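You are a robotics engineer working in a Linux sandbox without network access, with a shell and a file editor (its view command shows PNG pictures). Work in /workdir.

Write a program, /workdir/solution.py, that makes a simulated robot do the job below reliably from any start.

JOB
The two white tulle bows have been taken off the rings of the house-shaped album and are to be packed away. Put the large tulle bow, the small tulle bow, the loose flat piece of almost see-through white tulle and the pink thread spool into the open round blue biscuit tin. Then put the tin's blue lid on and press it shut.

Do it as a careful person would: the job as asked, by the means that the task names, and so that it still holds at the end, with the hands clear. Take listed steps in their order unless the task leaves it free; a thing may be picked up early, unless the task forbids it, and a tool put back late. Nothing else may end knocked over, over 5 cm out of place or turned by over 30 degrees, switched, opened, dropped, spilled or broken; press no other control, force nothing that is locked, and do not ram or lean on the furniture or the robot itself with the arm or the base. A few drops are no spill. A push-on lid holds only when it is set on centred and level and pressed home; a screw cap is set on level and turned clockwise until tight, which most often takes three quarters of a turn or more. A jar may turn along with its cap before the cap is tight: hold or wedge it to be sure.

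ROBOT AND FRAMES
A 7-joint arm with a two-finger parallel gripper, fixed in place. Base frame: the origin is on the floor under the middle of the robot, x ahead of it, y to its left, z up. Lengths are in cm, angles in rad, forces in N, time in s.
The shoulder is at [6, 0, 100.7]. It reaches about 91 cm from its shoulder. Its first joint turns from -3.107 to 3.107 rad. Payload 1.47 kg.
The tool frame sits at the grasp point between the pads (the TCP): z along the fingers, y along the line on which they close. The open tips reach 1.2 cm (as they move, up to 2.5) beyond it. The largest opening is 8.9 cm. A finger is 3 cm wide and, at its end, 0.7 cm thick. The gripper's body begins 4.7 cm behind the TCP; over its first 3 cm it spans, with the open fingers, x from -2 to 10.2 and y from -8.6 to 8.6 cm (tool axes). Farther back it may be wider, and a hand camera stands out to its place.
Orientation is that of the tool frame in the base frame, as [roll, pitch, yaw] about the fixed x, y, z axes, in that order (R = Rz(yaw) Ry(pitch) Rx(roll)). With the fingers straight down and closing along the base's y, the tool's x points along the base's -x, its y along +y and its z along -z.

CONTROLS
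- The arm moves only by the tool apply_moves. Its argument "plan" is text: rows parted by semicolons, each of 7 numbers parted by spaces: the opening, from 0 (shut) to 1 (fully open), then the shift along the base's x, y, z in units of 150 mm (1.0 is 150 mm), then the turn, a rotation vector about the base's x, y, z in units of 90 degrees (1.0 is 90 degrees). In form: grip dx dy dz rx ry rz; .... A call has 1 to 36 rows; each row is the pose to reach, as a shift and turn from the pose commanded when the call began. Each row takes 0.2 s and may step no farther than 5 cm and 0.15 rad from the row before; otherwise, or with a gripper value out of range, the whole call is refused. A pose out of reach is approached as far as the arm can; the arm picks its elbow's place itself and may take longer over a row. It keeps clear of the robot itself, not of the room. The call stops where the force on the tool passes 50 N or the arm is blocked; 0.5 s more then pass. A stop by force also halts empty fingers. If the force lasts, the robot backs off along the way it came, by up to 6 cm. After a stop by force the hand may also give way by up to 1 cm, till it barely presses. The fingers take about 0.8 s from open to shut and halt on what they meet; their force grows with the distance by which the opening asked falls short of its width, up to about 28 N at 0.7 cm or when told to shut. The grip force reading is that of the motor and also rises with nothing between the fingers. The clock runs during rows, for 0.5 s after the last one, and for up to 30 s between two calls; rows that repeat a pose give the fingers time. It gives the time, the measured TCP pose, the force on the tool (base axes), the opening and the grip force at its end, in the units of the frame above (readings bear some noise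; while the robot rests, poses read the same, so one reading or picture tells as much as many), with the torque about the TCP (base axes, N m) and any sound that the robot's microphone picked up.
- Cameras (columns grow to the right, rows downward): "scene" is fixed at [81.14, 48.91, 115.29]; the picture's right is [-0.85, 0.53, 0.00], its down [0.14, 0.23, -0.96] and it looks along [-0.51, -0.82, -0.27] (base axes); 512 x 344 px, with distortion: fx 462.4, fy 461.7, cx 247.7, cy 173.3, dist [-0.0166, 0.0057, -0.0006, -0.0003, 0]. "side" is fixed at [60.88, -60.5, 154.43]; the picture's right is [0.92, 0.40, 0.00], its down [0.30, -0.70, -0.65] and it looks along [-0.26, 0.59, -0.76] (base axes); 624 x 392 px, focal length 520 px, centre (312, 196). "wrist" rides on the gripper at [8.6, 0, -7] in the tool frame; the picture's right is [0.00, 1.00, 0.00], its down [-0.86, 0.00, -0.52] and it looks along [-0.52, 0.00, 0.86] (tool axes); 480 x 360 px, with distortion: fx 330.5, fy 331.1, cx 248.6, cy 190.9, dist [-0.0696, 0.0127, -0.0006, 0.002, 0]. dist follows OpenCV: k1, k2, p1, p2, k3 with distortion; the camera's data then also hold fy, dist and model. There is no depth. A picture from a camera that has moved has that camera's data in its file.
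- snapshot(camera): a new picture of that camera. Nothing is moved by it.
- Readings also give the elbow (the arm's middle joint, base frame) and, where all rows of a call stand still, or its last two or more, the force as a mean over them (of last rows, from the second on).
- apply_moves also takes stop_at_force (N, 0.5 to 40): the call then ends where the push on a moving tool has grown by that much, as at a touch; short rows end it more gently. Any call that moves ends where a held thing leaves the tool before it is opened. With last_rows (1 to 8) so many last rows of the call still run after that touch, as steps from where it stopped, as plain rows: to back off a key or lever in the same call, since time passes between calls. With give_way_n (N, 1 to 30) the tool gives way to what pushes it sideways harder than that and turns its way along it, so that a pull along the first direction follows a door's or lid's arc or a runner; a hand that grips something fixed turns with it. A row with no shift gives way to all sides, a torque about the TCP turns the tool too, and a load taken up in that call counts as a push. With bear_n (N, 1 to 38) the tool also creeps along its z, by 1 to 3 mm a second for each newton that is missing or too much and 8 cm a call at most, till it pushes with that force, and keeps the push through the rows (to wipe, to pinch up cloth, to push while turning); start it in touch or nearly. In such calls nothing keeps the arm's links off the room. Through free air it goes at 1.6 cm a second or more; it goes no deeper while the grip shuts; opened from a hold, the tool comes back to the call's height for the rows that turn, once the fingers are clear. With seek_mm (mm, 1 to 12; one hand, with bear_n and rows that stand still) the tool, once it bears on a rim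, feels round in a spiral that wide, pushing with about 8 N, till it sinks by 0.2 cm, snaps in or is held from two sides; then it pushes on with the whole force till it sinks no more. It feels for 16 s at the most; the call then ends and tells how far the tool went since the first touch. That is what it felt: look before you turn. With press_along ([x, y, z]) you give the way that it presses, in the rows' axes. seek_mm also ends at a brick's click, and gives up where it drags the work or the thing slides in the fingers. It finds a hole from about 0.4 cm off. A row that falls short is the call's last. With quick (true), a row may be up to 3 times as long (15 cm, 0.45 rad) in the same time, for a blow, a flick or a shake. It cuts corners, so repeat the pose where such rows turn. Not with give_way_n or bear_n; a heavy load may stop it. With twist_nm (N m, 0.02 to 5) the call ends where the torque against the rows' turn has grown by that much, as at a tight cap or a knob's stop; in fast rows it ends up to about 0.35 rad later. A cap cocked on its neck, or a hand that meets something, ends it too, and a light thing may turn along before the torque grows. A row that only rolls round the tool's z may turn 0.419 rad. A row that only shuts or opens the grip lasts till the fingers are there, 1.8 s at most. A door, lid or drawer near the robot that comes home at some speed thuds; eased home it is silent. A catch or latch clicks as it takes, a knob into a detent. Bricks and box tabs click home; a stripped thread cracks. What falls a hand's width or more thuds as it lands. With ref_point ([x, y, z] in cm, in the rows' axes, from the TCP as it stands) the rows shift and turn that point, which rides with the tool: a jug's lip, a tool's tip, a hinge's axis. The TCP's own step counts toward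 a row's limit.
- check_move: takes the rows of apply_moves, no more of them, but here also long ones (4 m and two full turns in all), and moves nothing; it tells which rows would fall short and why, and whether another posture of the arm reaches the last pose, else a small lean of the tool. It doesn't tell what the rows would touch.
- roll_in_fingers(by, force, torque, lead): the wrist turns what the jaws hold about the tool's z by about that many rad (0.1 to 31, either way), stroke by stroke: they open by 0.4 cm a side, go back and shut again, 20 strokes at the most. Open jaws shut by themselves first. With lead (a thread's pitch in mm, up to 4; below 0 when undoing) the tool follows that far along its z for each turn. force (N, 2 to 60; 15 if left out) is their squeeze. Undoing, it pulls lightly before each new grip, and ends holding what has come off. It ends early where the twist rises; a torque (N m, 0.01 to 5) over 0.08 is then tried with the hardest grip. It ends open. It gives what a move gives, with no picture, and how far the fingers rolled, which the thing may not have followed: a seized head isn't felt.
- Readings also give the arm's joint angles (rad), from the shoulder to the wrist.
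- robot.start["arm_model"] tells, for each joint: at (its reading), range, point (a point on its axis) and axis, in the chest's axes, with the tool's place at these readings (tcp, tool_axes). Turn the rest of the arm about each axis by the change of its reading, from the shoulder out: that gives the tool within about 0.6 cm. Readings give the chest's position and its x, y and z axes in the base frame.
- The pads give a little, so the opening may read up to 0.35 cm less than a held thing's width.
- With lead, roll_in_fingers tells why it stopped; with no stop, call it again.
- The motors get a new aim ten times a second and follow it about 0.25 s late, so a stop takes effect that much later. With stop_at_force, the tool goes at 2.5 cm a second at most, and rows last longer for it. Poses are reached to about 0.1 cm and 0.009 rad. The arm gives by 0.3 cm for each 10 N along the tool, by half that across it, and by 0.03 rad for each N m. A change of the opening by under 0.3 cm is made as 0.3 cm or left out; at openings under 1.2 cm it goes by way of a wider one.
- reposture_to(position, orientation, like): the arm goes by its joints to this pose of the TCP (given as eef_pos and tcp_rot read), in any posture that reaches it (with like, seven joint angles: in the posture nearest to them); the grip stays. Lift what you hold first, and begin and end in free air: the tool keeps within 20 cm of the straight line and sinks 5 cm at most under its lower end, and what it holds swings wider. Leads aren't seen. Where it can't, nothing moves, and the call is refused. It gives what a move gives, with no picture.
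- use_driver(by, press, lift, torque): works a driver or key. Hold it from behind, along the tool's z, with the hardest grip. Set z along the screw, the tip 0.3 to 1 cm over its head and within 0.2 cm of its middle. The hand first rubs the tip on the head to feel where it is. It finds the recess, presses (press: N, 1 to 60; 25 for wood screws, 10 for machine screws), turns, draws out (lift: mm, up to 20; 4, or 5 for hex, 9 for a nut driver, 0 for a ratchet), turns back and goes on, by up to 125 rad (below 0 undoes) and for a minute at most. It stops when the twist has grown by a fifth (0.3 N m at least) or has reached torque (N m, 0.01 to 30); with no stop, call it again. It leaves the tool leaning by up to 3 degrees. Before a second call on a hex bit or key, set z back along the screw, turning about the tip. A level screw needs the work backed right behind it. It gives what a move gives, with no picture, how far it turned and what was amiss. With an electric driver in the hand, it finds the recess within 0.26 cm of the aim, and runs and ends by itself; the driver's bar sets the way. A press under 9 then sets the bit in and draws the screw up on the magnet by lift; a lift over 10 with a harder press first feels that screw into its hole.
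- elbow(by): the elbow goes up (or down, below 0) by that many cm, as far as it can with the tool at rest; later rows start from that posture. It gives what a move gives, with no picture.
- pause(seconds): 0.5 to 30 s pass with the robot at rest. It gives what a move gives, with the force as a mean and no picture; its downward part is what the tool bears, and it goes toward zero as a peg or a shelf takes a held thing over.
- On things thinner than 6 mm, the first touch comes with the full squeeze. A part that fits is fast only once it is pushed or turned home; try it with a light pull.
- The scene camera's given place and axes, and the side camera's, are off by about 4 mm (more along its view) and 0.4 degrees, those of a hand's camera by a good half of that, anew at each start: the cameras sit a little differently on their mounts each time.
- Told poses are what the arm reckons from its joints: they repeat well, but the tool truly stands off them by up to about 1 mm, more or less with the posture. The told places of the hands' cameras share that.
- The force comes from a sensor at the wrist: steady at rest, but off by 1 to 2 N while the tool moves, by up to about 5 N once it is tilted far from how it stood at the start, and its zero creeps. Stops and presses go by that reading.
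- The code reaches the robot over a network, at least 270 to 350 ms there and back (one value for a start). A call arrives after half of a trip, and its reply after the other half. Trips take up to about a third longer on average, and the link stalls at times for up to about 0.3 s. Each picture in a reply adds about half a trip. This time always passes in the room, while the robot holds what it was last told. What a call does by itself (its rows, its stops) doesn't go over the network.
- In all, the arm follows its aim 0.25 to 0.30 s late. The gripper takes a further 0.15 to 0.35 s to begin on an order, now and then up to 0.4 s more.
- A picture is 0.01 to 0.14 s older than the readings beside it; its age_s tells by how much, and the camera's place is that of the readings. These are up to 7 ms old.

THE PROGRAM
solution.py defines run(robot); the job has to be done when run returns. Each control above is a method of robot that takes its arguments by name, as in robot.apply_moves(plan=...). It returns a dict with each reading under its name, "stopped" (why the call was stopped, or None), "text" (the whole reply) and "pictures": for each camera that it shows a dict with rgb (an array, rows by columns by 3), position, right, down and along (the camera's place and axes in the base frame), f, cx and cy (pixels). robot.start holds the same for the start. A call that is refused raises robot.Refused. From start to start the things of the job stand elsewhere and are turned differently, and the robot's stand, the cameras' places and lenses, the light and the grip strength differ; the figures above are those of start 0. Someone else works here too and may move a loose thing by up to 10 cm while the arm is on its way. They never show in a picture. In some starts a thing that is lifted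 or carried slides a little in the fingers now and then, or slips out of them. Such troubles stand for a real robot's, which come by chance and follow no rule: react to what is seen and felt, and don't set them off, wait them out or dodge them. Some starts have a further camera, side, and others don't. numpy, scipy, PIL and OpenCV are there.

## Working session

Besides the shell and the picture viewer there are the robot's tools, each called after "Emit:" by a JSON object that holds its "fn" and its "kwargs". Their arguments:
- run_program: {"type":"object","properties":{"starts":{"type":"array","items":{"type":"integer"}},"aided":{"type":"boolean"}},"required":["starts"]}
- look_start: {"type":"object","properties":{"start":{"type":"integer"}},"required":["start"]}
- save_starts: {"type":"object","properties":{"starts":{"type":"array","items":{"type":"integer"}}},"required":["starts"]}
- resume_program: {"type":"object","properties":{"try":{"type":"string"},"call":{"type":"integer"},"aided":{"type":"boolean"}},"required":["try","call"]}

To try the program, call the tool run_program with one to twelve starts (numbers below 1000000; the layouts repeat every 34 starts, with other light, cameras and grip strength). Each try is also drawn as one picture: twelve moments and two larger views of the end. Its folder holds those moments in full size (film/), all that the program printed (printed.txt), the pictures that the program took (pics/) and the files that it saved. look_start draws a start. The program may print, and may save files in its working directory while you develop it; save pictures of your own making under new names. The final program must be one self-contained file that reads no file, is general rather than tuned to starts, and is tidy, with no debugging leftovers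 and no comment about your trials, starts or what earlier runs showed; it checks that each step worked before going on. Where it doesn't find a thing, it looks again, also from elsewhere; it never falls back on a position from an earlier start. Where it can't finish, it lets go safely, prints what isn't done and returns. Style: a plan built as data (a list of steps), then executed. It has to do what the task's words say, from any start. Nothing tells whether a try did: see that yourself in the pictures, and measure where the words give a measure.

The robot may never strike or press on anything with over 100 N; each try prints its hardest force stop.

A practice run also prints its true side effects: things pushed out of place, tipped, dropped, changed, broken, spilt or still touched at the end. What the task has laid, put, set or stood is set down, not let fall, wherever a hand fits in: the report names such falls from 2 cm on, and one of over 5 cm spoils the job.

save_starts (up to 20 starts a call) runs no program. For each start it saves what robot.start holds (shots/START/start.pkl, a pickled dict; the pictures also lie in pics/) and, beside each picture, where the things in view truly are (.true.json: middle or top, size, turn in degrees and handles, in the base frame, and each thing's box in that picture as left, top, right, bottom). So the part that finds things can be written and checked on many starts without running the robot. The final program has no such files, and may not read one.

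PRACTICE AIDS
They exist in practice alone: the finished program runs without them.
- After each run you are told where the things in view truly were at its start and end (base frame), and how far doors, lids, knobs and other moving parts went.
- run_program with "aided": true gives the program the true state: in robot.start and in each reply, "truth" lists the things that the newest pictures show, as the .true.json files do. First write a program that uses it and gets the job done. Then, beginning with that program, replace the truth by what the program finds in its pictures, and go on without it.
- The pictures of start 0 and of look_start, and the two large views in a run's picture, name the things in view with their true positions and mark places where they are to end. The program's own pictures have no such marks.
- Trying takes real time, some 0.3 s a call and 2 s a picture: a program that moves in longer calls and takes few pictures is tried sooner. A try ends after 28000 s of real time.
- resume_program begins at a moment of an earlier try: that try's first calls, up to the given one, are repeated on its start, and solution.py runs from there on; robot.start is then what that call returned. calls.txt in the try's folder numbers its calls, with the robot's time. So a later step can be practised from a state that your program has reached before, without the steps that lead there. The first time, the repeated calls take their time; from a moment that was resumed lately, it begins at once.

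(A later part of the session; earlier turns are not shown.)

Emit:
{"fn": "run_program", "kwargs": {"starts": [0,4,6,9,10,11,15,22,26,27,29,31], "aided": true}}

```text
start 0: the program ran to its end; ended at 73 s after 50 calls; force stops 0; side effects: none; picture: runs/006_start0/film.png
truly, at the start (base frame, cm): tulle piece middle [35.5, -28.8, 76.3], its own corners [[36.0, -21.6, 76.0], [29.0, -29.9, 76.0], [34.8, -35.7, 76.0], [41.8, -27.5, 76.0]], 100% lying open; biscuit tin middle [44.6, -9.8, 78.5], turned 61.0 degrees; thread spool middle [27.3, -10.6, 78.1], turned -47.0 degrees; large tulle bow middle [51.9, -27.8, 77.2], its own corners [[49.2, -33.0, 77.7], [50.9, -25.6, 76.4], [56.3, -27.3, 77.3], [56.8, -24.7, 78.1]], 49% lying open; small tulle bow middle [67.1, -19.2, 76.7], its own corners [[69.8, -19.2, 79.1], [68.5, -20.8, 78.8], [66.5, -22.0, 78.4], [70.2, -17.9, 78.7]], 35% lying open; lid middle [62.2, -1.4, 77.7], turned -135.0 degrees
truly, at the end (base frame, cm): tulle piece middle [35.5, -28.8, 76.3], its own corners [[36.0, -21.6, 76.0], [29.0, -29.9, 76.0], [34.8, -35.7, 76.0], [41.8, -27.5, 76.0]], 100% lying open; biscuit tin middle [44.6, -9.8, 78.5], turned 61.0 degrees; thread spool middle [23.2, -17.3, 78.1], turned -48.0 degrees; large tulle bow middle [51.9, -27.8, 77.2], its own corners [[49.2, -33.0, 77.7], [50.9, -25.6, 76.4], [56.3, -27.3, 77.3], [56.8, -24.7, 78.1]], 49% lying open; small tulle bow middle [67.1, -19.2, 76.7], its own corners [[69.8, -19.2, 79.1], [68.5, -20.8, 78.8], [66.5, -22.0, 78.4], [70.2, -17.9, 78.7]], 35% lying open; lid middle [62.2, -1.4, 77.7], turned -135.0 degrees; card tag middle [69.9, -37.3, 76.1], turned -137.0 degrees; card tag middle [75.6, -32.3, 76.1], turned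 -131.0 degrees; card tag middle [64.9, -42.9, 76.1], turned -132.0 degrees; window frame middle [82.0, 3.6, 76.1], turned -138.0 degrees
truly, parts that move: album cover turns from 0 (shut) to 255 (open) degrees: 24.8 at the start, 24.8 to 24.8 on the way, 24.8 at the end; striped album page turns from 0 (shut) to 255 (open) degrees: 9.2 at the start, 9.2 to 9.2 on the way, 9.2 at the end; flowered album page turns from 0 (shut) to 255 (open) degrees: 9.6 at the start, 9.6 to 9.6 on the way, 9.6 at the end; dotted album page turns from 0 (shut) to 255 (open) degrees: 2.8 at the start, 2.8 to 2.8 on the way, 2.8 at the end; desk lamp head turns from 0 (shut) to 50 (open) degrees: 0 at the start, 0 to 0 on the way, 0 at the end
moved thread spool [ 27.3 -10.6  78.1] [23.2, -17.3, 78.1]
[]

start 4: the program ran to its end; ended at 76 s after 50 calls; force stops 0; side effects: none; picture: runs/006_start4/film.png
truly, at the start (base frame, cm): tulle piece middle [40.4, -5.3, 76.3], its own corners [[35.8, 0.1, 76.0], [36.6, -10.6, 76.0], [44.8, -10.6, 76.0], [44.0, 0.1, 76.0]], 100% lying open; biscuit tin middle [26.9, 9.6, 78.5], turned -112.0 degrees; thread spool middle [35.0, 45.2, 78.1], turned 76.0 degrees; large tulle bow middle [51.4, 7.0, 77.2], its own corners [[53.1, 1.4, 77.7], [49.1, 7.9, 76.4], [54.1, 10.5, 77.3], [52.6, 12.7, 78.1]], 49% lying open; small tulle bow middle [56.0, 23.8, 76.7], its own corners [[57.9, 25.8, 79.1], [58.2, 23.7, 78.8], [57.6, 21.4, 78.4], [57.3, 27.0, 78.7]], 35% lying open; lid middle [40.0, 33.0, 77.7], turned -90.0 degrees; window frame middle [50.4, 50.5, 76.1], turned -93.0 degrees
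truly, at the end (base frame, cm): tulle piece middle [40.4, -5.3, 76.3], its own corners [[35.8, 0.1, 76.0], [36.6, -10.6, 76.0], [44.8, -10.6, 76.0], [44.0, 0.1, 76.0]], 100% lying open; biscuit tin middle [26.9, 9.6, 78.5], turned -112.0 degrees; thread spool middle [35.0, 45.2, 78.1], turned 76.0 degrees; large tulle bow middle [51.4, 7.0, 77.2], its own corners [[53.1, 1.4, 77.7], [49.1, 7.9, 76.4], [54.1, 10.5, 77.3], [52.6, 12.7, 78.1]], 49% lying open; small tulle bow middle [56.0, 23.8, 76.7], its own corners [[57.9, 25.8, 79.1], [58.2, 23.7, 78.8], [57.6, 21.4, 78.4], [57.3, 27.0, 78.7]], 35% lying open; lid middle [40.0, 33.0, 77.7], turned -90.0 degrees
truly, parts that move: large tulle bow knot turns from 0 (shut) to 188 (open) degrees: 0 at the start, 0 to 0 on the way, 0 at the end; desk lamp head turns from 0 (shut) to 50 (open) degrees: 0 at the start, 0 to 0 on the way, 0 at the end; album cover turns from 0 (shut) to 255 (open) degrees: 24.8 at the start, 24.8 to 24.8 on the way, 24.8 at the end; striped album page turns from 0 (shut) to 255 (open) degrees: 9.2 at the start, 9.2 to 9.2 on the way, 9.2 at the end; flowered album page turns from 0 (shut) to 255 (open) degrees: 9.6 at the start, 9.6 to 9.6 on the way, 9.6 at the end; dotted album page turns from 0 (shut) to 255 (open) degrees: 2.8 at the start, 2.8 to 2.8 on the way, 2.8 at the end; small tulle bow knot turns from 0 (shut) to 188 (open) degrees: 0 at the start, 0 to 0 on the way, 0 at the end
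[]

start 6: the program ran to its end; ended at 68 s after 50 calls; force stops 0; side effects: none; picture: runs/006_start6/film.png
truly, at the start (base frame, cm): tulle piece middle [40.4, -0.3, 76.3], its own corners [[35.8, 5.1, 76.0], [36.6, -5.6, 76.0], [44.8, -5.6, 76.0], [44.0, 5.1, 76.0]], 100% lying open; biscuit tin middle [25.4, 16.3, 78.5], turned -147.0 degrees; thread spool middle [24.7, 50.3, 78.1], turned -125.0 degrees; large tulle bow middle [51.4, 12.0, 77.2], its own corners [[53.1, 6.4, 77.7], [49.1, 12.9, 76.4], [54.1, 15.5, 77.3], [52.6, 17.7, 78.1]], 49% lying open; small tulle bow middle [56.0, 28.8, 76.7], its own corners [[57.9, 30.8, 79.1], [58.2, 28.7, 78.8], [57.6, 26.4, 78.4], [57.3, 32.0, 78.7]], 35% lying open; large tulle bow knot middle [60.3, -18.0, 95.4], turned to 0.0 degrees (shut 0.0, open 188.0); album cover middle [57.9, -22.0, 86.0], turned to 24.8 degrees (shut 0.0, open 255.0); flowered album page middle [61.5, -22.5, 85.0], turned to 9.6 degrees (shut 0.0, open 255.0); dotted album page middle [63.3, -22.7, 85.0], turned to 2.8 degrees (shut 0.0, open 255.0); mini album middle [63.1, -22.8, 86.6], turned -90.0 degrees
truly, at the end (base frame, cm): tulle piece middle [40.4, -0.3, 76.3], its own corners [[35.8, 5.1, 76.0], [36.6, -5.6, 76.0], [44.8, -5.6, 76.0], [44.0, 5.1, 76.0]], 100% lying open; biscuit tin middle [25.4, 16.3, 78.5], turned -147.0 degrees; thread spool middle [24.7, 50.3, 78.1], turned -125.0 degrees; large tulle bow middle [51.4, 12.0, 77.2], its own corners [[53.1, 6.4, 77.7], [49.1, 12.9, 76.4], [54.1, 15.5, 77.3], [52.6, 17.7, 78.1]], 49% lying open; small tulle bow middle [56.0, 28.8, 76.7], its own corners [[57.9, 30.8, 79.1], [58.2, 28.7, 78.8], [57.6, 26.4, 78.4], [57.3, 32.0, 78.7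]], 35% lying open; lid middle [40.0, 38.0, 77.7], turned -90.0 degrees; card tag middle [70.8, 18.0, 76.1], turned -92.0 degrees; card tag middle [71.3, 25.6, 76.1], turned -86.0 degrees; card tag middle [71.2, 10.5, 76.1], turned -87.0 degrees; window frame middle [50.4, 55.5, 76.1], turned -93.0 degrees; window backing middle [61.2, 55.5, 76.1], turned -88.0 degrees
truly, parts that move: large tulle bow knot turns from 0 (shut) to 188 (open) degrees: 0 at the start, 0 to 0 on the way, 0 at the end; album cover turns from 0 (shut) to 255 (open) degrees: 24.8 at the start, 24.8 to 24.8 on the way, 24.8 at the end; flowered album page turns from 0 (shut) to 255 (open) degrees: 9.6 at the start, 9.6 to 9.6 on the way, 9.6 at the end; dotted album page turns from 0 (shut) to 255 (open) degrees: 2.8 at the start, 2.8 to 2.8 on the way, 2.8 at the end; desk lamp head turns from 0 (shut) to 50 (open) degrees: 0 at the start, 0 to 0 on the way, 0 at the end; striped album page turns from 0 (shut) to 255 (open) degrees: 9.2 at the start, 9.2 to 9.2 on the way, 9.2 at the end
large tulle bow [51.4 12.  96. ] -1.31 err 24.62 1.2 
small tulle bow [56.  28.8 96. ] -1.05 err 11.55 0.65 
tulle piece [40.4 -0.3 96. ] -1.58 err 19.26 1.1 
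thread spool [24.7 50.3 96. ] -0.36 err 32.13 0.02 
thread spool [24.7 50.3 87. ] -0.36 err 33.09 0.02 
thread spool [24.7 50.3 96. ] -0.36 err 31.74 0.03 
lid [40. 38. 96.] -0.73 err 14.31 0.41 
lid [40. 38. 87.] -0.73 err 16.82 0.41 
lid [40. 38. 96.] -0.73 err 14.31 0.41 
biscuit tin [25.4 16.3 96. ] -0.87 err 17.09 0.52 
biscuit tin [25.4 16.3 89. ] -0.87 err 17.1 0.49 
biscuit tin [25.4 16.3 96. ] -0.87 err 14.71 0.46 
[]

start 9: the program ran to its end; ended at 71 s after 50 calls; force stops 0; side effects: none; picture: runs/006_start9/film.png
truly, at the start (base frame, cm): tulle piece middle [40.4, -5.3, 76.3], its own corners [[35.8, 0.1, 76.0], [36.6, -10.6, 76.0], [44.8, -10.6, 76.0], [44.0, 0.1, 76.0]], 100% lying open; biscuit tin middle [29.1, 10.2, 78.5], turned 42.0 degrees; thread spool middle [21.6, 28.8, 78.1], turned 30.0 degrees; large tulle bow middle [51.4, 7.0, 77.2], its own corners [[53.1, 1.4, 77.7], [49.1, 7.9, 76.4], [54.1, 10.5, 77.3], [52.6, 12.7, 78.1]], 49% lying open; small tulle bow middle [56.0, 23.8, 76.7], its own corners [[57.9, 25.8, 79.1], [58.2, 23.7, 78.8], [57.6, 21.4, 78.4], [57.3, 27.0, 78.7]], 35% lying open; small tulle bow knot middle [58.8, -31.6, 95.4], turned to 0.0 degrees (shut 0.0, open 188.0); album cover middle [57.9, -27.0, 86.0], turned to 24.8 degrees (shut 0.0, open 255.0); card tag middle [61.6, -22.6, 82.5], turned -100.0 degrees; striped album page middle [61.0, -27.0, 84.7], turned to 9.2 degrees (shut 0.0, open 255.0); flowered album page middle [61.5, -27.5, 85.0], turned to 9.6 degrees (shut 0.0, open 255.0); dotted album page middle [63.3, -27.7, 85.0], turned to 2.8 degrees (shut 0.0, open 255.0); mini album middle [63.1, -27.8, 86.6], turned -90.0 degrees; striped photo flap middle [62.6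, -32.0, 82.6], turned to 0.0 degrees (shut 0.0, open 165.0)
truly, at the end (base frame, cm): tulle piece middle [40.4, -5.3, 76.3], its own corners [[35.8, 0.1, 76.0], [36.6, -10.6, 76.0], [44.8, -10.6, 76.0], [44.0, 0.1, 76.0]], 100% lying open; biscuit tin middle [29.1, 10.2, 78.5], turned 42.0 degrees; thread spool middle [21.6, 28.8, 78.1], turned 30.0 degrees; large tulle bow middle [51.4, 7.0, 77.2], its own corners [[53.1, 1.4, 77.7], [49.1, 7.9, 76.4], [54.1, 10.5, 77.3], [52.6, 12.7, 78.1]], 49% lying open; small tulle bow middle [56.0, 23.8, 76.7], its own corners [[57.9, 25.8, 79.1], [58.2, 23.7, 78.8], [57.6, 21.4, 78.4], [57.3, 27.0, 78.7]], 35% lying open; lid middle [40.0, 33.0, 77.7], turned -90.0 degrees; card tag middle [71.3, 20.6, 76.1], turned -86.0 degrees; card tag middle [70.8, 13.0, 76.1], turned -92.0 degrees
truly, parts that move: small tulle bow knot turns from 0 (shut) to 188 (open) degrees: 0 at the start, 0 to 0 on the way, 0 at the end; album cover turns from 0 (shut) to 255 (open) degrees: 24.8 at the start, 24.8 to 24.8 on the way, 24.8 at the end; striped album page turns from 0 (shut) to 255 (open) degrees: 9.2 at the start, 9.2 to 9.2 on the way, 9.2 at the end; flowered album page turns from 0 (shut) to 255 (open) degrees: 9.6 at the start, 9.6 to 9.6 on the way, 9.6 at the end; dotted album page turns from 0 (shut) to 255 (open) degrees: 2.8 at the start, 2.8 to 2.8 on the way, 2.8 at the end; striped photo flap turns from 0 (shut) to 165 (open) degrees: 0 at the start, 0 to 0 on the way, 0 at the end; desk lamp head turns from 0 (shut) to 50 (open) degrees: 0 at the start, 0 to 0 on the way, 0 at the end; large tulle bow knot turns from 0 (shut) to 188 (open) degrees: 0 at the start, 0 to 0 on the way, 0 at the end
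large tulle bow [51.4  7.  96. ] -1.42 err 25.82 1.22 
small tulle bow [56.  23.8 96. ] -1.13 err 11.09 0.62 
tulle piece [40.4 -5.3 96. ] -1.72 err 17.96 1.08 
thread spool [21.6 28.8 96. ] -0.5 err 12.98 0.02 
thread spool [21.6 28.8 87. ] -0.5 err 15.6 0.02 
thread spool [21.6 28.8 96. ] -0.5 err 12.43 0.03 
lid [40. 33. 96.] -0.8 err 14.57 0.33 
lid [40. 33. 87.] -0.8 err 17.05 0.33 
lid [40. 33. 96.] -0.8 err 14.38 0.32 
biscuit tin [29.1 10.2 96. ] -1.15 err 10.24 0.63 
biscuit tin [29.1 10.2 89. ] -1.15 err 12.34 0.62 
biscuit tin [29.1 10.2 96. ] -1.15 err 9.51 0.6 
[]

start 10: the program ran to its end; ended at 73 s after 50 calls; force stops 0; side effects: none; picture: runs/006_start10/film.png
truly, at the start (base frame, cm): tulle piece middle [40.4, -0.3, 76.3], its own corners [[35.8, 5.1, 76.0], [36.6, -5.6, 76.0], [44.8, -5.6, 76.0], [44.0, 5.1, 76.0]], 100% lying open; biscuit tin middle [42.5, 16.6, 78.5], turned 15.0 degrees; thread spool middle [21.9, 30.5, 78.1], turned -124.0 degrees; large tulle bow middle [51.4, 12.0, 77.2], its own corners [[53.1, 6.4, 77.7], [49.1, 12.9, 76.4], [54.1, 15.5, 77.3], [52.6, 17.7, 78.1]], 49% lying open; small tulle bow middle [56.0, 28.8, 76.7], its own corners [[57.9, 30.8, 79.1], [58.2, 28.7, 78.8], [57.6, 26.4, 78.4], [57.3, 32.0, 78.7]], 35% lying open; large tulle bow knot middle [60.3, -18.0, 95.4], turned to 0.0 degrees (shut 0.0, open 188.0); album cover middle [57.9, -22.0, 86.0], turned to 24.8 degrees (shut 0.0, open 255.0); card tag middle [61.6, -17.6, 82.5], turned -100.0 degrees; striped album page middle [61.0, -22.0, 84.7], turned to 9.2 degrees (shut 0.0, open 255.0); flowered album page middle [61.5, -22.5, 85.0], turned to 9.6 degrees (shut 0.0, open 255.0); dotted album page middle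 [63.3, -22.7, 85.0], turned to 2.8 degrees (shut 0.0, open 255.0); mini album middle [63.1, -22.8, 86.6], turned -90.0 degrees; card tag middle [71.2, 10.5, 76.1], turned -87.0 degrees; glue bottle middle [81.7, 2.7, 85.5], turned -77.0 degrees; card tag middle [70.8, 18.0, 76.1], turned -92.0 degrees; desk caddy middle [83.2, 7.4, 86.5], turned -77.0 degrees
truly, at the end (base frame, cm): tulle piece middle [40.4, -0.3, 76.3], its own corners [[35.8, 5.1, 76.0], [36.6, -5.6, 76.0], [44.8, -5.6, 76.0], [44.0, 5.1, 76.0]], 100% lying open; biscuit tin middle [42.5, 16.6, 78.5], turned 15.0 degrees; thread spool middle [21.9, 30.5, 78.1], turned -124.0 degrees; large tulle bow middle [51.4, 12.0, 77.2], its own corners [[53.1, 6.4, 77.7], [49.1, 12.9, 76.4], [54.1, 15.5, 77.3], [52.6, 17.7, 78.1]], 49% lying open; small tulle bow middle [56.0, 28.8, 76.7], its own corners [[57.9, 30.8, 79.1], [58.2, 28.7, 78.8], [57.6, 26.4, 78.4], [57.3, 32.0, 78.7]], 35% lying open; lid middle [40.0, 38.0, 77.7], turned -90.0 degrees; card tag middle [70.8, 18.0, 76.1], turned -92.0 degrees; card tag middle [71.2, 10.5, 76.1], turned -87.0 degrees; card tag middle [71.3, 25.6, 76.1], turned -86.0 degrees; large tulle bow knot middle [60.3, -18.0, 95.4], turned to 0.0 degrees (shut 0.0, open 188.0); card tag middle [61.6, -17.6, 82.5], turned -100.0 degrees; album cover middle [57.9, -22.0, 86.0], turned to 24.8 degrees (shut 0.0, open 255.0); glue bottle middle [81.7, 2.7, 85.5], turned -77.0 degrees; desk caddy middle [83.2, 7.4, 86.5], turned -77.0 degrees; window frame middle [50.4, 55.5, 76.1], turned -93.0 degrees; striped album page middle [61.0, -22.0, 84.7], turned to 9.2 degrees (shut 0.0, open 255.0)
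truly, parts that move: large tulle bow knot turns from 0 (shut) to 188 (open) degrees: 0 at the start, 0 to 0 on the way, 0 at the end; album cover turns from 0 (shut) to 255 (open) degrees: 24.8 at the start, 24.8 to 24.8 on the way, 24.8 at the end; striped album page turns from 0 (shut) to 255 (open) degrees: 9.2 at the start, 9.2 to 9.2 on the way, 9.2 at the end; flowered album page turns from 0 (shut) to 255 (open) degrees: 9.6 at the start, 9.6 to 9.6 on the way, 9.6 at the end; dotted album page turns from 0 (shut) to 255 (open) degrees: 2.8 at the start, 2.8 to 2.8 on the way, 2.8 at the end; punch lever turns from 0 (shut) to 32 (open) degrees: -0 at the start, -0 to -0 on the way, -0 at the end
[]

start 11: the program ran to its end; ended at 67 s after 50 calls; force stops 0; side effects: none; picture: runs/006_start11/film.png
truly, at the start (base frame, cm): tulle piece middle [40.4, 4.7, 76.3], its own corners [[35.8, 10.1, 76.0], [36.6, -0.6, 76.0], [44.8, -0.6, 76.0], [44.0, 10.1, 76.0]], 100% lying open; biscuit tin middle [24.8, 23.7, 78.5], turned -122.0 degrees; thread spool middle [28.6, 50.3, 78.1], turned 108.0 degrees; large tulle bow middle [51.4, 17.0, 77.2], its own corners [[53.1, 11.4, 77.7], [49.1, 17.9, 76.4], [54.1, 20.5, 77.3], [52.6, 22.7, 78.1]], 49% lying open; small tulle bow middle [56.0, 33.8, 76.7], its own corners [[57.9, 35.8, 79.1], [58.2, 33.7, 78.8], [57.6, 31.4, 78.4], [57.3, 37.0, 78.7]], 35% lying open; small tulle bow knot middle [58.8, -21.6, 95.4], turned to 0.0 degrees (shut 0.0, open 188.0); album cover middle [57.9, -17.0, 86.0], turned to 24.8 degrees (shut 0.0, open 255.0); card tag middle [61.6, -12.6, 82.5], turned -100.0 degrees; striped album page middle [61.0, -17.0, 84.7], turned to 9.2 degrees (shut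 0.0, open 255.0); flowered album page middle [61.5, -17.5, 85.0], turned to 9.6 degrees (shut 0.0, open 255.0); dotted album page middle [63.3, -17.7, 85.0], turned to 2.8 degrees (shut 0.0, open 255.0); mini album middle [63.1, -17.8, 86.6], turned -90.0 degrees; card tag middle [71.2, 15.5, 76.1], turned -87.0 degrees
truly, at the end (base frame, cm): tulle piece middle [40.4, 4.7, 76.3], its own corners [[35.8, 10.1, 76.0], [36.6, -0.6, 76.0], [44.8, -0.6, 76.0], [44.0, 10.1, 76.0]], 100% lying open; biscuit tin middle [24.8, 23.7, 78.5], turned -122.0 degrees; thread spool middle [28.6, 50.3, 78.1], turned 108.0 degrees; large tulle bow middle [51.4, 17.0, 77.2], its own corners [[53.1, 11.4, 77.7], [49.1, 17.9, 76.4], [54.1, 20.5, 77.3], [52.6, 22.7, 78.1]], 49% lying open; small tulle bow middle [56.0, 33.8, 76.7], its own corners [[57.9, 35.8, 79.1], [58.2, 33.7, 78.8], [57.6, 31.4, 78.4], [57.3, 37.0, 78.7]], 35% lying open; lid middle [40.0, 43.0, 77.7], turned -90.0 degrees
truly, parts that move: small tulle bow knot turns from 0 (shut) to 188 (open) degrees: 0 at the start, 0 to 0 on the way, 0 at the end; album cover turns from 0 (shut) to 255 (open) degrees: 24.8 at the start, 24.8 to 24.8 on the way, 24.8 at the end; striped album page turns from 0 (shut) to 255 (open) degrees: 9.2 at the start, 9.2 to 9.2 on the way, 9.2 at the end; flowered album page turns from 0 (shut) to 255 (open) degrees: 9.6 at the start, 9.6 to 9.6 on the way, 9.6 at the end; dotted album page turns from 0 (shut) to 255 (open) degrees: 2.8 at the start, 2.8 to 2.8 on the way, 2.8 at the end; large tulle bow knot turns from 0 (shut) to 188 (open) degrees: 0 at the start, 0 to 0 on the way, 0 at the end; desk lamp head turns from 0 (shut) to 50 (open) degrees: 0 at the start, 0 to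 0 on the way, 0 at the end
[]

start 15: the program ran to its end; ended at 74 s after 50 calls; force stops 0; side effects: none; picture: runs/006_start15/film.png
truly, at the start (base frame, cm): tulle piece middle [45.4, 4.7, 76.3], its own corners [[40.8, 10.1, 76.0], [41.6, -0.6, 76.0], [49.8, -0.6, 76.0], [49.0, 10.1, 76.0]], 100% lying open; biscuit tin middle [35.2, 27.2, 78.5], turned -177.0 degrees; thread spool middle [29.5, 38.3, 78.1], turned 180.0 degrees; large tulle bow middle [56.4, 17.0, 77.2], its own corners [[58.1, 11.4, 77.7], [54.1, 17.9, 76.4], [59.1, 20.5, 77.3], [57.6, 22.7, 78.1]], 49% lying open; small tulle bow middle [61.0, 33.8, 76.7], its own corners [[62.9, 35.7, 79.1], [63.2, 33.7, 78.8], [62.6, 31.4, 78.4], [62.3, 37.0, 78.7]], 35% lying open
truly, at the end (base frame, cm): tulle piece middle [45.4, 4.7, 76.3], its own corners [[40.8, 10.1, 76.0], [41.6, -0.6, 76.0], [49.8, -0.6, 76.0], [49.0, 10.1, 76.0]], 100% lying open; biscuit tin middle [35.2, 27.2, 78.5], turned -177.0 degrees; thread spool middle [29.5, 38.3, 78.1], turned 180.0 degrees; large tulle bow middle [56.4, 17.0, 77.2], its own corners [[58.1, 11.4, 77.7], [54.1, 17.9, 76.4], [59.1, 20.5, 77.3], [57.6, 22.7, 78.1]], 49% lying open; small tulle bow middle [61.0, 33.8, 76.7], its own corners [[62.9, 35.7, 79.1], [63.2, 33.7, 78.8], [62.6, 31.4, 78.4], [62.3, 37.0, 78.7]], 35% lying open; lid middle [45.0, 43.0, 77.7], turned -90.0 degrees; window frame middle [55.4, 60.5, 76.1], turned -93.0 degrees
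truly, parts that move: album cover turns from 0 (shut) to 255 (open) degrees: 24.8 at the start, 24.8 to 24.8 on the way, 24.8 at the end; striped album page turns from 0 (shut) to 255 (open) degrees: 9.2 at the start, 9.2 to 9.2 on the way, 9.2 at the end; flowered album page turns from 0 (shut) to 255 (open) degrees: 9.6 at the start, 9.6 to 9.6 on the way, 9.6 at the end; dotted album page turns from 0 (shut) to 255 (open) degrees: 2.8 at the start, 2.8 to 2.8 on the way, 2.8 at the end; large tulle bow knot turns from 0 (shut) to 188 (open) degrees: 0 at the start, 0 to 0 on the way, 0 at the end; small tulle bow knot turns from 0 (shut) to 188 (open) degrees: 0 at the start, 0 to 0 on the way, 0 at the end; desk lamp head turns from 0 (shut) to 50 (open) degrees: 0 at the start, 0 to 0 on the way, 0 at the end; punch lever turns from 0 (shut) to 32 (open) degrees: -0 at the start, -0 to -0 on the way, -0 at the end
[]

start 22: the program ran to its end; ended at 73 s after 50 calls; force stops 0; side effects: none; picture: runs/006_start22/film.png
truly, at the start (base frame, cm): tulle piece middle [45.4, -0.3, 76.3], its own corners [[40.8, 5.1, 76.0], [41.6, -5.6, 76.0], [49.8, -5.6, 76.0], [49.0, 5.1, 76.0]], 100% lying open; biscuit tin middle [46.5, 14.3, 78.5], turned -166.0 degrees; thread spool middle [30.5, 41.4, 78.1], turned -99.0 degrees; large tulle bow middle [56.3, 12.0, 77.2], its own corners [[58.1, 6.4, 77.7], [54.1, 12.9, 76.4], [59.1, 15.5, 77.3], [57.6, 17.7, 78.1]], 51% lying open; small tulle bow middle [61.0, 28.8, 76.7], its own corners [[62.9, 30.7, 79.1], [63.2, 28.7, 78.8], [62.6, 26.4, 78.4], [62.3, 32.0, 78.7]], 35% lying open; lid middle [45.0, 38.0, 77.7], turned -90.0 degrees; card tag middle [75.8, 18.0, 76.1], turned -92.0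 degrees; card tag middle [76.3, 25.6, 76.1], turned -86.0 degrees; card tag middle [76.2, 10.5, 76.1], turned -87.0 degrees; desk lamp head middle [87.8, 20.7, 114.1], turned to 0.0 degrees (shut 0.0, open 50.0)
truly, at the end (base frame, cm): tulle piece middle [45.4, -0.3, 76.3], its own corners [[40.8, 5.1, 76.0], [41.6, -5.6, 76.0], [49.8, -5.6, 76.0], [49.0, 5.1, 76.0]], 100% lying open; biscuit tin middle [46.5, 14.3, 78.5], turned -166.0 degrees; thread spool middle [30.5, 41.4, 78.1], turned -99.0 degrees; large tulle bow middle [56.3, 12.0, 77.2], its own corners [[58.1, 6.4, 77.7], [54.1, 12.9, 76.4], [59.1, 15.5, 77.3], [57.6, 17.7, 78.1]], 51% lying open; small tulle bow middle [61.0, 28.8, 76.7], its own corners [[62.9, 30.7, 79.1], [63.2, 28.7, 78.8], [62.6, 26.4, 78.4], [62.3, 32.0, 78.7]], 35% lying open; lid middle [45.0, 38.0, 77.7], turned -90.0 degrees; card tag middle [75.8, 18.0, 76.1], turned -92.0 degrees; card tag middle [76.2, 10.5, 76.1], turned -87.0 degrees; card tag middle [76.3, 25.6, 76.1], turned -86.0 degrees; card tag middle [66.6, -17.6, 82.5], turned -100.0 degrees; album cover middle [62.9, -22.0, 86.0], turned to 24.8 degrees (shut 0.0, open 255.0); striped album page middle [66.0, -22.0, 84.7], turned to 9.2 degrees (shut 0.0, open 255.0); flowered album page middle [66.5, -22.5, 85.0], turned to 9.6 degrees (shut 0.0, open 255.0); glue bottle middle [86.7, 2.7, 85.5], turned -77.0 degrees; desk caddy middle [88.2, 7.4, 86.5], turned -77.0 degrees; dotted album page middle [68.3, -22.7, 85.0], turned to 2.8 degrees (shut 0.0, open 255.0)
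truly, parts that move: desk lamp head turns from 0 (shut) to 50 (open) degrees: 0 at the start, 0 to 0 on the way, 0 at the end; album cover turns from 0 (shut) to 255 (open) degrees: 24.8 at the start, 24.8 to 24.8 on the way, 24.8 at the end; striped album page turns from 0 (shut) to 255 (open) degrees: 9.2 at the start, 9.2 to 9.2 on the way, 9.2 at the end; flowered album page turns from 0 (shut) to 255 (open) degrees: 9.6 at the start, 9.6 to 9.6 on the way, 9.6 at the end; dotted album page turns from 0 (shut) to 255 (open) degrees: 2.8 at the start, 2.8 to 2.8 on the way, 2.8 at the end; large tulle bow knot turns from 0 (shut) to 188 (open) degrees: 0 at the start, 0 to 0 on the way, 0 at the end; punch lever turns from 0 (shut) to 32 (open) degrees: -0 at the start, -0 to -0 on the way, -0 at the end
[]

start 26: the program ran to its end; ended at 80 s after 50 calls; force stops 0; side effects: none; picture: runs/006_start26/film.png
truly, at the start (base frame, cm): tulle piece middle [40.4, -0.3, 76.3], its own corners [[35.8, 5.1, 76.0], [36.6, -5.6, 76.0], [44.8, -5.6, 76.0], [44.0, 5.1, 76.0]], 100% lying open; biscuit tin middle [25.2, 6.9, 78.5], turned 22.0 degrees; thread spool middle [31.7, 51.1, 78.1], turned -153.0 degrees; large tulle bow middle [51.4, 12.0, 77.2], its own corners [[53.1, 6.4, 77.7], [49.1, 12.9, 76.4], [54.1, 15.5, 77.3], [52.6, 17.7, 78.1]], 49% lying open; small tulle bow middle [56.0, 28.8, 76.7], its own corners [[57.9, 30.8, 79.1], [58.2, 28.7, 78.8], [57.6, 26.4, 78.4], [57.3, 32.0, 78.7]], 35% lying open; lid middle [40.0, 38.0, 77.7], turned -90.0 degrees; card tag middle [71.3, 25.6, 76.1], turned -86.0 degrees; card tag middle [70.8, 18.0, 76.1], turned -92.0 degrees; window frame middle [50.4, 55.5, 76.1], turned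 -93.0 degrees; card tag middle [71.2, 10.5, 76.1], turned -87.0 degrees; desk lamp head middle [82.8, 20.7, 114.1], turned to 0.0 degrees (shut 0.0, open 50.0); window backing middle [61.2, 55.5, 76.1], turned -88.0 degrees
truly, at the end (base frame, cm): tulle piece middle [40.4, -0.3, 76.3], its own corners [[35.8, 5.1, 76.0], [36.6, -5.6, 76.0], [44.8, -5.6, 76.0], [44.0, 5.1, 76.0]], 100% lying open; biscuit tin middle [25.2, 6.9, 78.5], turned 22.0 degrees; thread spool middle [31.7, 51.1, 78.1], turned -153.0 degrees; large tulle bow middle [51.4, 12.0, 77.2], its own corners [[53.1, 6.4, 77.7], [49.1, 12.9, 76.4], [54.1, 15.5, 77.3], [52.6, 17.7, 78.1]], 49% lying open; small tulle bow middle [56.0, 28.8, 76.7], its own corners [[57.9, 30.8, 79.1], [58.2, 28.7, 78.8], [57.6, 26.4, 78.4], [57.3, 32.0, 78.7]], 35% lying open; lid middle [40.0, 38.0, 77.7], turned -90.0 degrees; large tulle bow knot middle [60.3, -18.0, 95.4], turned to 0.0 degrees (shut 0.0, open 188.0); album cover middle [57.9, -22.0, 86.0], turned to 24.8 degrees (shut 0.0, open 255.0)
truly, parts that move: desk lamp head turns from 0 (shut) to 50 (open) degrees: 0 at the start, 0 to 0 on the way, 0 at the end; large tulle bow knot turns from 0 (shut) to 188 (open) degrees: 0 at the start, 0 to 0 on the way, 0 at the end; album cover turns from 0 (shut) to 255 (open) degrees: 24.8 at the start, 24.8 to 24.8 on the way, 24.8 at the end; small tulle bow knot turns from 0 (shut) to 188 (open) degrees: 0 at the start, 0 to 0 on the way, 0 at the end; striped album page turns from 0 (shut) to 255 (open) degrees: 9.2 at the start, 9.2 to 9.2 on the way, 9.2 at the end; flowered album page turns from 0 (shut) to 255 (open) degrees: 9.6 at the start, 9.6 to 9.6 on the way, 9.6 at the end; dotted album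 page turns from 0 (shut) to 255 (open) degrees: 2.8 at the start, 2.8 to 2.8 on the way, 2.8 at the end
[]

start 27: the program ran to its end; ended at 77 s after 50 calls; force stops 0; side effects: none; picture: runs/006_start27/film.png
truly, at the start (base frame, cm): tulle piece middle [40.4, -0.3, 76.3], its own corners [[35.8, 5.1, 76.0], [36.6, -5.6, 76.0], [44.8, -5.6, 76.0], [44.0, 5.1, 76.0]], 100% lying open; biscuit tin middle [41.3, 13.5, 78.5], turned -172.0 degrees; thread spool middle [20.5, 26.4, 78.1], turned -42.0 degrees; large tulle bow middle [51.3, 12.0, 77.2], its own corners [[53.1, 6.4, 77.7], [49.1, 12.9, 76.4], [54.1, 15.5, 77.3], [52.6, 17.7, 78.1]], 51% lying open; small tulle bow middle [56.0, 28.8, 76.7], its own corners [[57.9, 30.8, 79.1], [58.2, 28.7, 78.8], [57.6, 26.4, 78.4], [57.3, 32.0, 78.7]], 35% lying open; lid middle [40.0, 38.0, 77.7], turned -90.0 degrees; window frame middle [50.4, 55.5, 76.1], turned -93.0 degrees
truly, at the end (base frame, cm): tulle piece middle [40.4, -0.3, 76.3], its own corners [[35.8, 5.1, 76.0], [36.6, -5.6, 76.0], [44.8, -5.6, 76.0], [44.0, 5.1, 76.0]], 100% lying open; biscuit tin middle [41.3, 13.5, 78.5], turned -172.0 degrees; thread spool middle [20.5, 26.4, 78.1], turned -42.0 degrees; large tulle bow middle [51.3, 12.0, 77.2], its own corners [[53.1, 6.4, 77.7], [49.1, 12.9, 76.4], [54.1, 15.5, 77.3], [52.6, 17.7, 78.1]], 51% lying open; small tulle bow middle [56.0, 28.8, 76.7], its own corners [[57.9, 30.8, 79.1], [58.2, 28.7, 78.8], [57.6, 26.4, 78.4], [57.3, 32.0, 78.7]], 35% lying open; lid middle [40.0, 38.0, 77.7], turned -90.0 degrees; card tag middle [70.8, 18.0, 76.1], turned -92.0 degrees; card tag middle [71.2, 10.5, 76.1], turned -87.0 degrees; card tag middle [71.3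, 25.6, 76.1], turned -86.0 degrees; card tag middle [61.6, -17.6, 82.5], turned -100.0 degrees; album cover middle [57.9, -22.0, 86.0], turned to 24.8 degrees (shut 0.0, open 255.0); striped album page middle [61.0, -22.0, 84.7], turned to 9.2 degrees (shut 0.0, open 255.0); flowered album page middle [61.5, -22.5, 85.0], turned to 9.6 degrees (shut 0.0, open 255.0); dotted album page middle [63.3, -22.7, 85.0], turned to 2.8 degrees (shut 0.0, open 255.0); desk caddy middle [83.2, 7.4, 86.5], turned -77.0 degrees; mini album middle [63.1, -22.8, 86.6], turned -90.0 degrees
truly, parts that move: album cover turns from 0 (shut) to 255 (open) degrees: 24.8 at the start, 24.8 to 24.8 on the way, 24.8 at the end; striped album page turns from 0 (shut) to 255 (open) degrees: 9.2 at the start, 9.2 to 9.2 on the way, 9.2 at the end; flowered album page turns from 0 (shut) to 255 (open) degrees: 9.6 at the start, 9.6 to 9.6 on the way, 9.6 at the end; dotted album page turns from 0 (shut) to 255 (open) degrees: 2.8 at the start, 2.8 to 2.8 on the way, 2.8 at the end; desk lamp head turns from 0 (shut) to 50 (open) degrees: 0 at the start, 0 to 0 on the way, 0 at the end; large tulle bow knot turns from 0 (shut) to 188 (open) degrees: 0 at the start, 0 to 0 on the way, 0 at the end; punch lever turns from 0 (shut) to 32 (open) degrees: -0 at the start, -0 to -0 on the way, -0 at the end
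[]

start 29: the program ran to its end; ended at 76 s after 50 calls; force stops 0; side effects: none; picture: runs/006_start29/film.png
truly, at the start (base frame, cm): tulle piece middle [45.4, -5.3, 76.3], its own corners [[40.8, 0.1, 76.0], [41.6, -10.6, 76.0], [49.8, -10.6, 76.0], [49.0, 0.1, 76.0]], 100% lying open; biscuit tin middle [30.5, 9.3, 78.5], turned -95.0 degrees; thread spool middle [29.7, 35.3, 78.1], turned -149.0 degrees; large tulle bow middle [56.4, 7.0, 77.2], its own corners [[58.1, 1.4, 77.7], [54.1, 7.9, 76.4], [59.1, 10.5, 77.3], [57.6, 12.7, 78.1]], 49% lying open; small tulle bow middle [61.0, 23.8, 76.7], its own corners [[62.9, 25.7, 79.1], [63.2, 23.7, 78.8], [62.6, 21.4, 78.4], [62.3, 27.0, 78.7]], 35% lying open; lid middle [45.0, 33.0, 77.7], turned -90.0 degrees; large tulle bow knot middle [65.3, -23.0, 95.4], turned to 0.0 degrees (shut 0.0, open 188.0); card tag middle [75.8, 13.0, 76.1], turned -92.0 degrees; card tag middle [76.2, 5.5, 76.1], turned -87.0 degrees; card tag middle [76.3, 20.6, 76.1], turned -86.0 degrees
truly, at the end (base frame, cm): tulle piece middle [45.4, -5.3, 76.3], its own corners [[40.8, 0.1, 76.0], [41.6, -10.6, 76.0], [49.8, -10.6, 76.0], [49.0, 0.1, 76.0]], 100% lying open; biscuit tin middle [30.5, 9.3, 78.5], turned -95.0 degrees; thread spool middle [29.7, 35.3, 78.1], turned -149.0 degrees; large tulle bow middle [56.4, 7.0, 77.2], its own corners [[58.1, 1.4, 77.7], [54.1, 7.9, 76.4], [59.1, 10.5, 77.3], [57.6, 12.7, 78.1]], 49% lying open; small tulle bow middle [61.0, 23.8, 76.7], its own corners [[62.9, 25.7, 79.1], [63.2, 23.7, 78.8], [62.6, 21.4, 78.4], [62.3, 27.0, 78.7]], 35% lying open; lid middle [45.0, 33.0, 77.7], turned -90.0 degrees
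truly, parts that move: large tulle bow knot turns from 0 (shut) to 188 (open) degrees: 0 at the start, 0 to 0 on the way, 0 at the end; small tulle bow knot turns from 0 (shut) to 188 (open) degrees: 0 at the start, 0 to 0 on the way, 0 at the end; album cover turns from 0 (shut) to 255 (open) degrees: 24.8 at the start, 24.8 to 24.8 on the way, 24.8 at the end; striped album page turns from 0 (shut) to 255 (open) degrees: 9.2 at the start, 9.2 to 9.2 on the way, 9.2 at the end; flowered album page turns from 0 (shut) to 255 (open) degrees: 9.6 at the start, 9.6 to 9.6 on the way, 9.6 at the end; dotted album page turns from 0 (shut) to 255 (open) degrees: 2.8 at the start, 2.8 to 2.8 on the way, 2.8 at the end
[]

start 31: the program ran to its end; ended at 78 s after 50 calls; force stops 0; side effects: none; picture: runs/006_start31/film.png
truly, at the start (base frame, cm): tulle piece middle [40.4, -5.3, 76.3], its own corners [[35.8, 0.1, 76.0], [36.6, -10.6, 76.0], [44.8, -10.6, 76.0], [44.0, 0.1, 76.0]], 100% lying open; biscuit tin middle [35.3, 15.7, 78.5], turned -83.0 degrees; thread spool middle [27.7, 2.1, 78.1], turned 104.0 degrees; large tulle bow middle [51.4, 7.0, 77.2], its own corners [[53.1, 1.4, 77.7], [49.1, 7.9, 76.4], [54.1, 10.5, 77.3], [52.6, 12.7, 78.1]], 49% lying open; small tulle bow middle [56.0, 23.8, 76.7], its own corners [[57.9, 25.8, 79.1], [58.2, 23.7, 78.8], [57.6, 21.4, 78.4], [57.3, 27.0, 78.7]], 35% lying open; lid middle [40.0, 33.0, 77.7], turned -90.0 degrees
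truly, at the end (base frame, cm): tulle piece middle [40.4, -5.3, 76.3], its own corners [[35.8, 0.1, 76.0], [36.6, -10.6, 76.0], [44.8, -10.6, 76.0], [44.0, 0.1, 76.0]], 100% lying open; biscuit tin middle [35.3, 15.7, 78.5], turned -83.0 degrees; thread spool middle [27.7, 2.1, 78.1], turned 104.0 degrees; large tulle bow middle [51.4, 7.0, 77.2], its own corners [[53.1, 1.4, 77.7], [49.1, 7.9, 76.4], [54.1, 10.5, 77.3], [52.6, 12.7, 78.1]], 49% lying open; small tulle bow middle [56.0, 23.8, 76.7], its own corners [[57.9, 25.8, 79.1], [58.2, 23.7, 78.8], [57.6, 21.4, 78.4], [57.3, 27.0, 78.7]], 35% lying open; lid middle [40.0, 33.0, 77.7], turned -90.0 degrees; card tag middle [70.8, 13.0, 76.1], turned -92.0 degrees; card tag middle [71.3, 20.6, 76.1], turned -86.0 degrees; card tag middle [71.2, 5.5, 76.1], turned -87.0 degrees; window frame middle [50.4, 50.5, 76.1], turned -93.0 degrees
truly, parts that move: desk lamp head turns from 0 (shut) to 50 (open) degrees: 0 at the start, 0 to 0 on the way, 0 at the end; album cover turns from 0 (shut) to 255 (open) degrees: 24.8 at the start, 24.8 to 24.8 on the way, 24.8 at the end; striped album page turns from 0 (shut) to 255 (open) degrees: 9.2 at the start, 9.2 to 9.2 on the way, 9.2 at the end; flowered album page turns from 0 (shut) to 255 (open) degrees: 9.6 at the start, 9.6 to 9.6 on the way, 9.6 at the end; dotted album page turns from 0 (shut) to 255 (open) degrees: 2.8 at the start, 2.8 to 2.8 on the way, 2.8 at the end; small tulle bow knot turns from 0 (shut) to 188 (open) degrees: 0 at the start, 0 to 0 on the way, 0 at the end; large tulle bow knot turns from 0 (shut) to 188 (open) degrees: 0 at the start, 0 to 0 on the way, 0 at the end
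[]
```

```bash
cd /workdir; ls runs/006_start6; cat > dev/j.py <<'E'
import pickle,sys,numpy as np
d=pickle.load(open(sys.argv[1]+'/data.pkl','rb'))
print([l for l in d['start']['text'].split('\n') if l.startswith(('joint','elbow'))])
for tag,pos,yaw,lean,text in d['log'][:int(sys.argv[2])]:
    L=text.split('\n')
    print(tag,np.round(pos),round(yaw,2),[l.split(':',1)[1] for l in L if l.startswith(('joint a','elbow'))],[l[:260] for l in L[7:] if not l.startswith(('joint','elbow','chest'))])
E
python3 dev/j.py runs/006_start6 15; python3 dev/j.py runs/006_start26 28 | cut -c1-140; python3 -c "
import pickle
for s in range(34):
    d=pickle.load(open(f'shots/{s}/start.pkl','rb')); print(s,d['joint angles'][:3],end=' ')
d=pickle.load(open('runs/006_start0/data.pkl','rb'))
print([(s['tag'],s['truth']['thread spool']['centre'][0]) for s in d['shots']][9:])"
```

```text
calls.txt
data.pkl
film
film.png
pics
printed.txt
solution.py
['joint angles: [-1.89, -1.222, 0.74, 2.098, 0.777, 2.014, 1.953]', 'elbow: [17.6, 23.8, 114.29]']
in [ 15.  34. 106.] 1.06 [' [-1.108, -1.585, 0.756, 1.574, 0.878, 2.721, 1.95]', ' [-3.88, 27.88, 104.1]'] []
in [ 30.  26. 106.] 0.57 [' [-1.517, -1.499, 0.85, 1.593, 0.86, 2.639, 2.059]', ' [8.4, 29.11, 106.19]'] []
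in [ 39.  11. 106.] 0.08 [' [-1.923, -1.417, 0.929, 1.616, 0.833, 2.557, 2.161]', ' [19.8, 25.3, 108.3]'] []
in [ 41.  -5. 106.] -0.41 [' [-2.346, -1.328, 1.004, 1.639, 0.796, 2.482, 2.244]', ' [28.6, 16.7, 110.51]'] []
in [ 34. -21. 106.] -0.9 [' [-2.772, -1.237, 1.066, 1.658, 0.756, 2.409, 2.327]', ' [32.69, 5.42, 112.71]'] []
out [ 40. -26. 105.] -0.9 [' [-2.705, -1.347, 0.953, 1.784, 1.117, 2.166, 2.482]', ' [33.11, 7.89, 110.1]'] []
out [ 48.  -7. 105.] -0.41 [' [-2.295, -1.44, 0.883, 1.768, 1.187, 2.265, 2.436]', ' [27.99, 18.8, 107.81]'] []
out [ 47.  14. 105.] 0.08 [' [-1.887, -1.536, 0.796, 1.758, 1.264, 2.374, 2.395]', ' [18.61, 26.49, 105.41]'] []
out [ 35.  31. 105.] 0.57 [' [-1.491, -1.62, 0.702, 1.754, 1.344, 2.487, 2.358]', ' [7.0, 29.58, 103.31]'] []
out [ 17.  42. 105.] 1.06 [' [-1.11, -1.696, 0.593, 1.738, 1.431, 2.608, 2.335]', ' [-4.6, 27.77, 101.4]'] []
large tulle bow [51. 12. 96.] -1.31 [' [-1.576, -1.792, 0.67, 1.854, 1.559, 2.534, 3.06]', ' [9.39, 29.49, 98.19]'] ['out of reach, approached as far as the arm can: row 9 (row 9: joint 7 at its end (1 is at the shoulder); short by 0.3 cm and 0.017 rad)']
large tulle bow [51. 12. 87.] -0.04 [' [-1.709, -1.714, 1.204, 2.066, 1.529, 1.96, 2.573]', ' [14.89, 28.3, 98.39]'] []
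large tulle bow [51. 12. 96.] -0.04 [' [-1.782, -1.56, 1.052, 1.93, 1.368, 2.049, 2.562]', ' [16.61, 27.7, 103.59]'] []
small tulle bow [56. 29. 96.] -1.05 [' [-1.834, -1.635, 0.995, 1.787, 1.51, 2.145, 3.058]', ' [17.89, 27.31, 101.7]'] ['out of reach, approached as far as the arm can: row 3 (row 3: joint 7 at its end (1 is at the shoulder); short by 0.4 cm and 0.017 rad)']
small tulle bow [56. 29. 87.] 0.22 [' [-1.754, -1.728, 1.14, 1.625, 1.717, 2.002, 2.747]', ' [16.0, 27.89, 98.31]'] []
['joint angles: [0.59, -0.087, 0.0, 1.969, 0.0, 1.26, -2.55]', 'elbow: [8.2, 1.51, 130.3]']
in [ 15.  34. 106.] 1.06 [' [0.906, -0.021, 0.333, 1.782, 0.096, 1.871, -2.96]', ' [7.29, 4.51, 130.1]'] []
in [ 30.  26. 106.] 0.57 [' [0.653, -0.016, 0.099, 1.775, 0.091, 1.874, -2.953]', ' [9.48, 3.3, 130.09]'] []
in [ 39.  11. 106.] 0.08 [' [0.398, -0.016, -0.136, 1.777, 0.094, 1.874, -2.951]', ' [10.72, 1.2, 130.08]'] []
in [ 41.  -5. 106.] -0.41 [' [0.145, -0.017, -0.368, 1.777, 0.087, 1.873, -2.948]', ' [10.6, -1.21, 130.11]'] []
in [ 34. -21. 106.] -0.9 [' [-0.106, -0.023, -0.602, 1.78, 0.086, 1.873, -2.944]', ' [9.3, -3.3, 130.1]'] []
out [ 40. -26. 105.] -0.9 [' [-0.075, -0.12, -0.545, 1.901, -0.04, 1.424, -2.852]', ' [6.7, -2.81, 130.28]'] []
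out [ 48.  -7. 105.] -0.41 [' [0.15, -0.108, -0.298, 1.902, -0.014, 1.419, -2.876]', ' [8.0, -1.31, 130.39]'] []
out [ 47.  14. 105.] 0.08 [' [0.377, -0.105, -0.051, 1.904, 0.009, 1.421, -2.899]', ' [8.1, 0.49, 130.4]'] []
out [ 35.  31. 105.] 0.57 [' [0.602, -0.105, 0.194, 1.902, 0.038, 1.421, -2.922]', ' [7.1, 2.0, 130.41]'] []
out [ 17.  42. 105.] 1.06 [' [0.831, -0.115, 0.44, 1.904, 0.061, 1.422, -2.939]', ' [5.21, 2.51, 130.4]'] []
large tulle bow [51. 12. 96.] -1.31 [' [0.279, 0.007, -0.019, 2.054, 0.003, 1.082, -1.574]', ' [11.28, 1.4, 130.0]'] []
large tulle bow [51. 12. 87.] -0.04 [' [0.234, 0.127, 0.026, 2.187, -0.003, 0.829, -2.836]', ' [14.63, 2.19, 129.09]'] []
large tulle bow [51. 12. 96.] -0.04 [' [0.227, 0.007, 0.031, 2.054, 0.0, 1.08, -2.838]', ' [11.29, 1.4, 129.99]'] []
small tulle bow [56. 29. 96.] -1.05 [' [0.539, 0.367, -0.021, 1.585, 0.007, 1.19, -1.576]', ' [19.3, 7.79, 126.19]'] []
small tulle bow [56. 29. 87.] 0.22 [' [0.412, 0.459, 0.133, 1.717, -0.073, 0.976, -2.793]', ' [21.89, 7.71, 124.69]'] []
small tulle bow [56. 29. 96.] 0.22 [' [0.398, 0.374, 0.154, 1.581, -0.063, 1.197, -2.798]', ' [20.0, 6.72, 126.1]'] []
tulle piece [40. -0. 96.] -1.58 [' [0.066, -0.424, -0.068, 2.477, -0.028, 1.086, -1.548]', ' [-1.3, -0.8, 129.6]'] []
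tulle piece [40. -0. 87.] -0.31 [' [0.278, -0.286, -0.288, 2.627, -0.112, 0.796, -2.751]', ' [3.12, -2.4, 130.22]'] []
tulle piece [40. -0. 96.] -0.31 [' [0.278, -0.435, -0.258, 2.468, -0.12, 1.1, -2.733]', ' [-1.1, -3.42, 129.39]'] []
thread spool [32. 51. 96.] -0.47 [' [0.862, 0.365, 0.291, 1.602, -0.112, 1.194, -1.499]', ' [14.69, 12.51, 126.31]'] []
thread spool [32. 51. 87.] -0.47 [' [0.895, 0.45, 0.244, 1.742, -0.127, 0.967, -1.491]', ' [15.8, 14.29, 124.9]'] []
thread spool [32. 51. 96.] -0.47 [' [0.878, 0.361, 0.271, 1.609, -0.101, 1.187, -1.51]', ' [14.6, 12.5, 126.3]'] []
lid [40. 38. 96.] -0.73 [' [0.681, 0.14, 0.171, 1.895, -0.024, 1.108, -1.55]', ' [12.59, 6.51, 129.0]'] []
lid [40. 38. 87.] -0.73 [' [0.677, 0.253, 0.173, 2.023, -0.058, 0.873, -1.529]', ' [15.1, 8.41, 127.79]'] []
lid [40. 38. 96.] -0.73 [' [0.661, 0.141, 0.19, 1.892, -0.03, 1.11, -1.548]', ' [12.71, 6.5, 129.0]'] []
biscuit tin [25.  7. 96.] -1.23 [' [0.438, -1.028, -0.068, 2.806, -0.061, 1.361, -1.503]', ' [-14.09, -9.8, 120.31]'] []
biscuit tin [25.  7. 89.] -1.23 [' [0.431, -0.984, -0.087, 2.993, -0.082, 1.131, -1.499]', ' [-13.31, -9.39, 121.3]'] []
biscuit tin [25.  7. 96.] -1.23 [' [0.445, -1.026, -0.075, 2.81, -0.066, 1.356, -1.496]', ' [-13.99, -10.0, 120.41]'] []
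0 [1.187, -0.597, -0.578] 1 [0.843, 0.047, 0.003] 2 [0.653, 0.005, 0.016] 3 [1.218, -0.431, -0.677] 4 [1.11, -0.061, 0.051] 5 [-1.656, -0.848, 0.801] 6 [-1.89, -1.222, 0.74] 7 [1.166, -0.661, -0.635] 8 [0.89, 0.082, 0.012] 9 [-0.611, -0.522, 0.278] 10 [1.461, -0.714, -1.082] 11 [1.34, -0.852, -0.881] 12 [0.92, 0.07, 0.007] 13 [-1.471, -0.773, 0.744] 14 [1.559, -0.581, -1.002] 15 [1.499, -0.312, 0.005] 16 [1.4, -0.951, -0.782] 17 [0.735, -0.087, 0.002] 18 [1.349, -0.93, -0.721] 19 [1.325, 0.024, 0.009] 20 [1.045, -0.237, 0.007] 21 [1.3, -0.96, -0.775] 22 [1.126, -0.183, -0.613] 23 [1.169, 0.033, 0.01] 24 [1.189, -0.017, 0.014] 25 [0.735, -0.087, 0.005] 26 [0.59, -0.087, 0.0] 27 [1.267, 0.119, 0.016] 28 [0.927, 0.065, 0.002] 29 [0.979, -0.321, -0.625] 30 [1.18, -0.698, -0.679] 31 [0.775, -0.351, -0.056] 32 [1.567, -0.52, -0.944] 33 [1.326, -0.831, -0.764] [('outer', 27.3), ('large tulle bow high', 27.3), ('large tulle bow low', 27.3), ('small tulle bow high', 27.3), ('small tulle bow low', 27.3), ('tulle piece high', 27.3), ('tulle piece low', 27.3), ('thread spool high', 27.3), ('thread spool low', 23.2), ('lid high', 23.2), ('lid low', 23.2), ('biscuit tin high', 23.2), ('biscuit tin low', 23.2)]
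```

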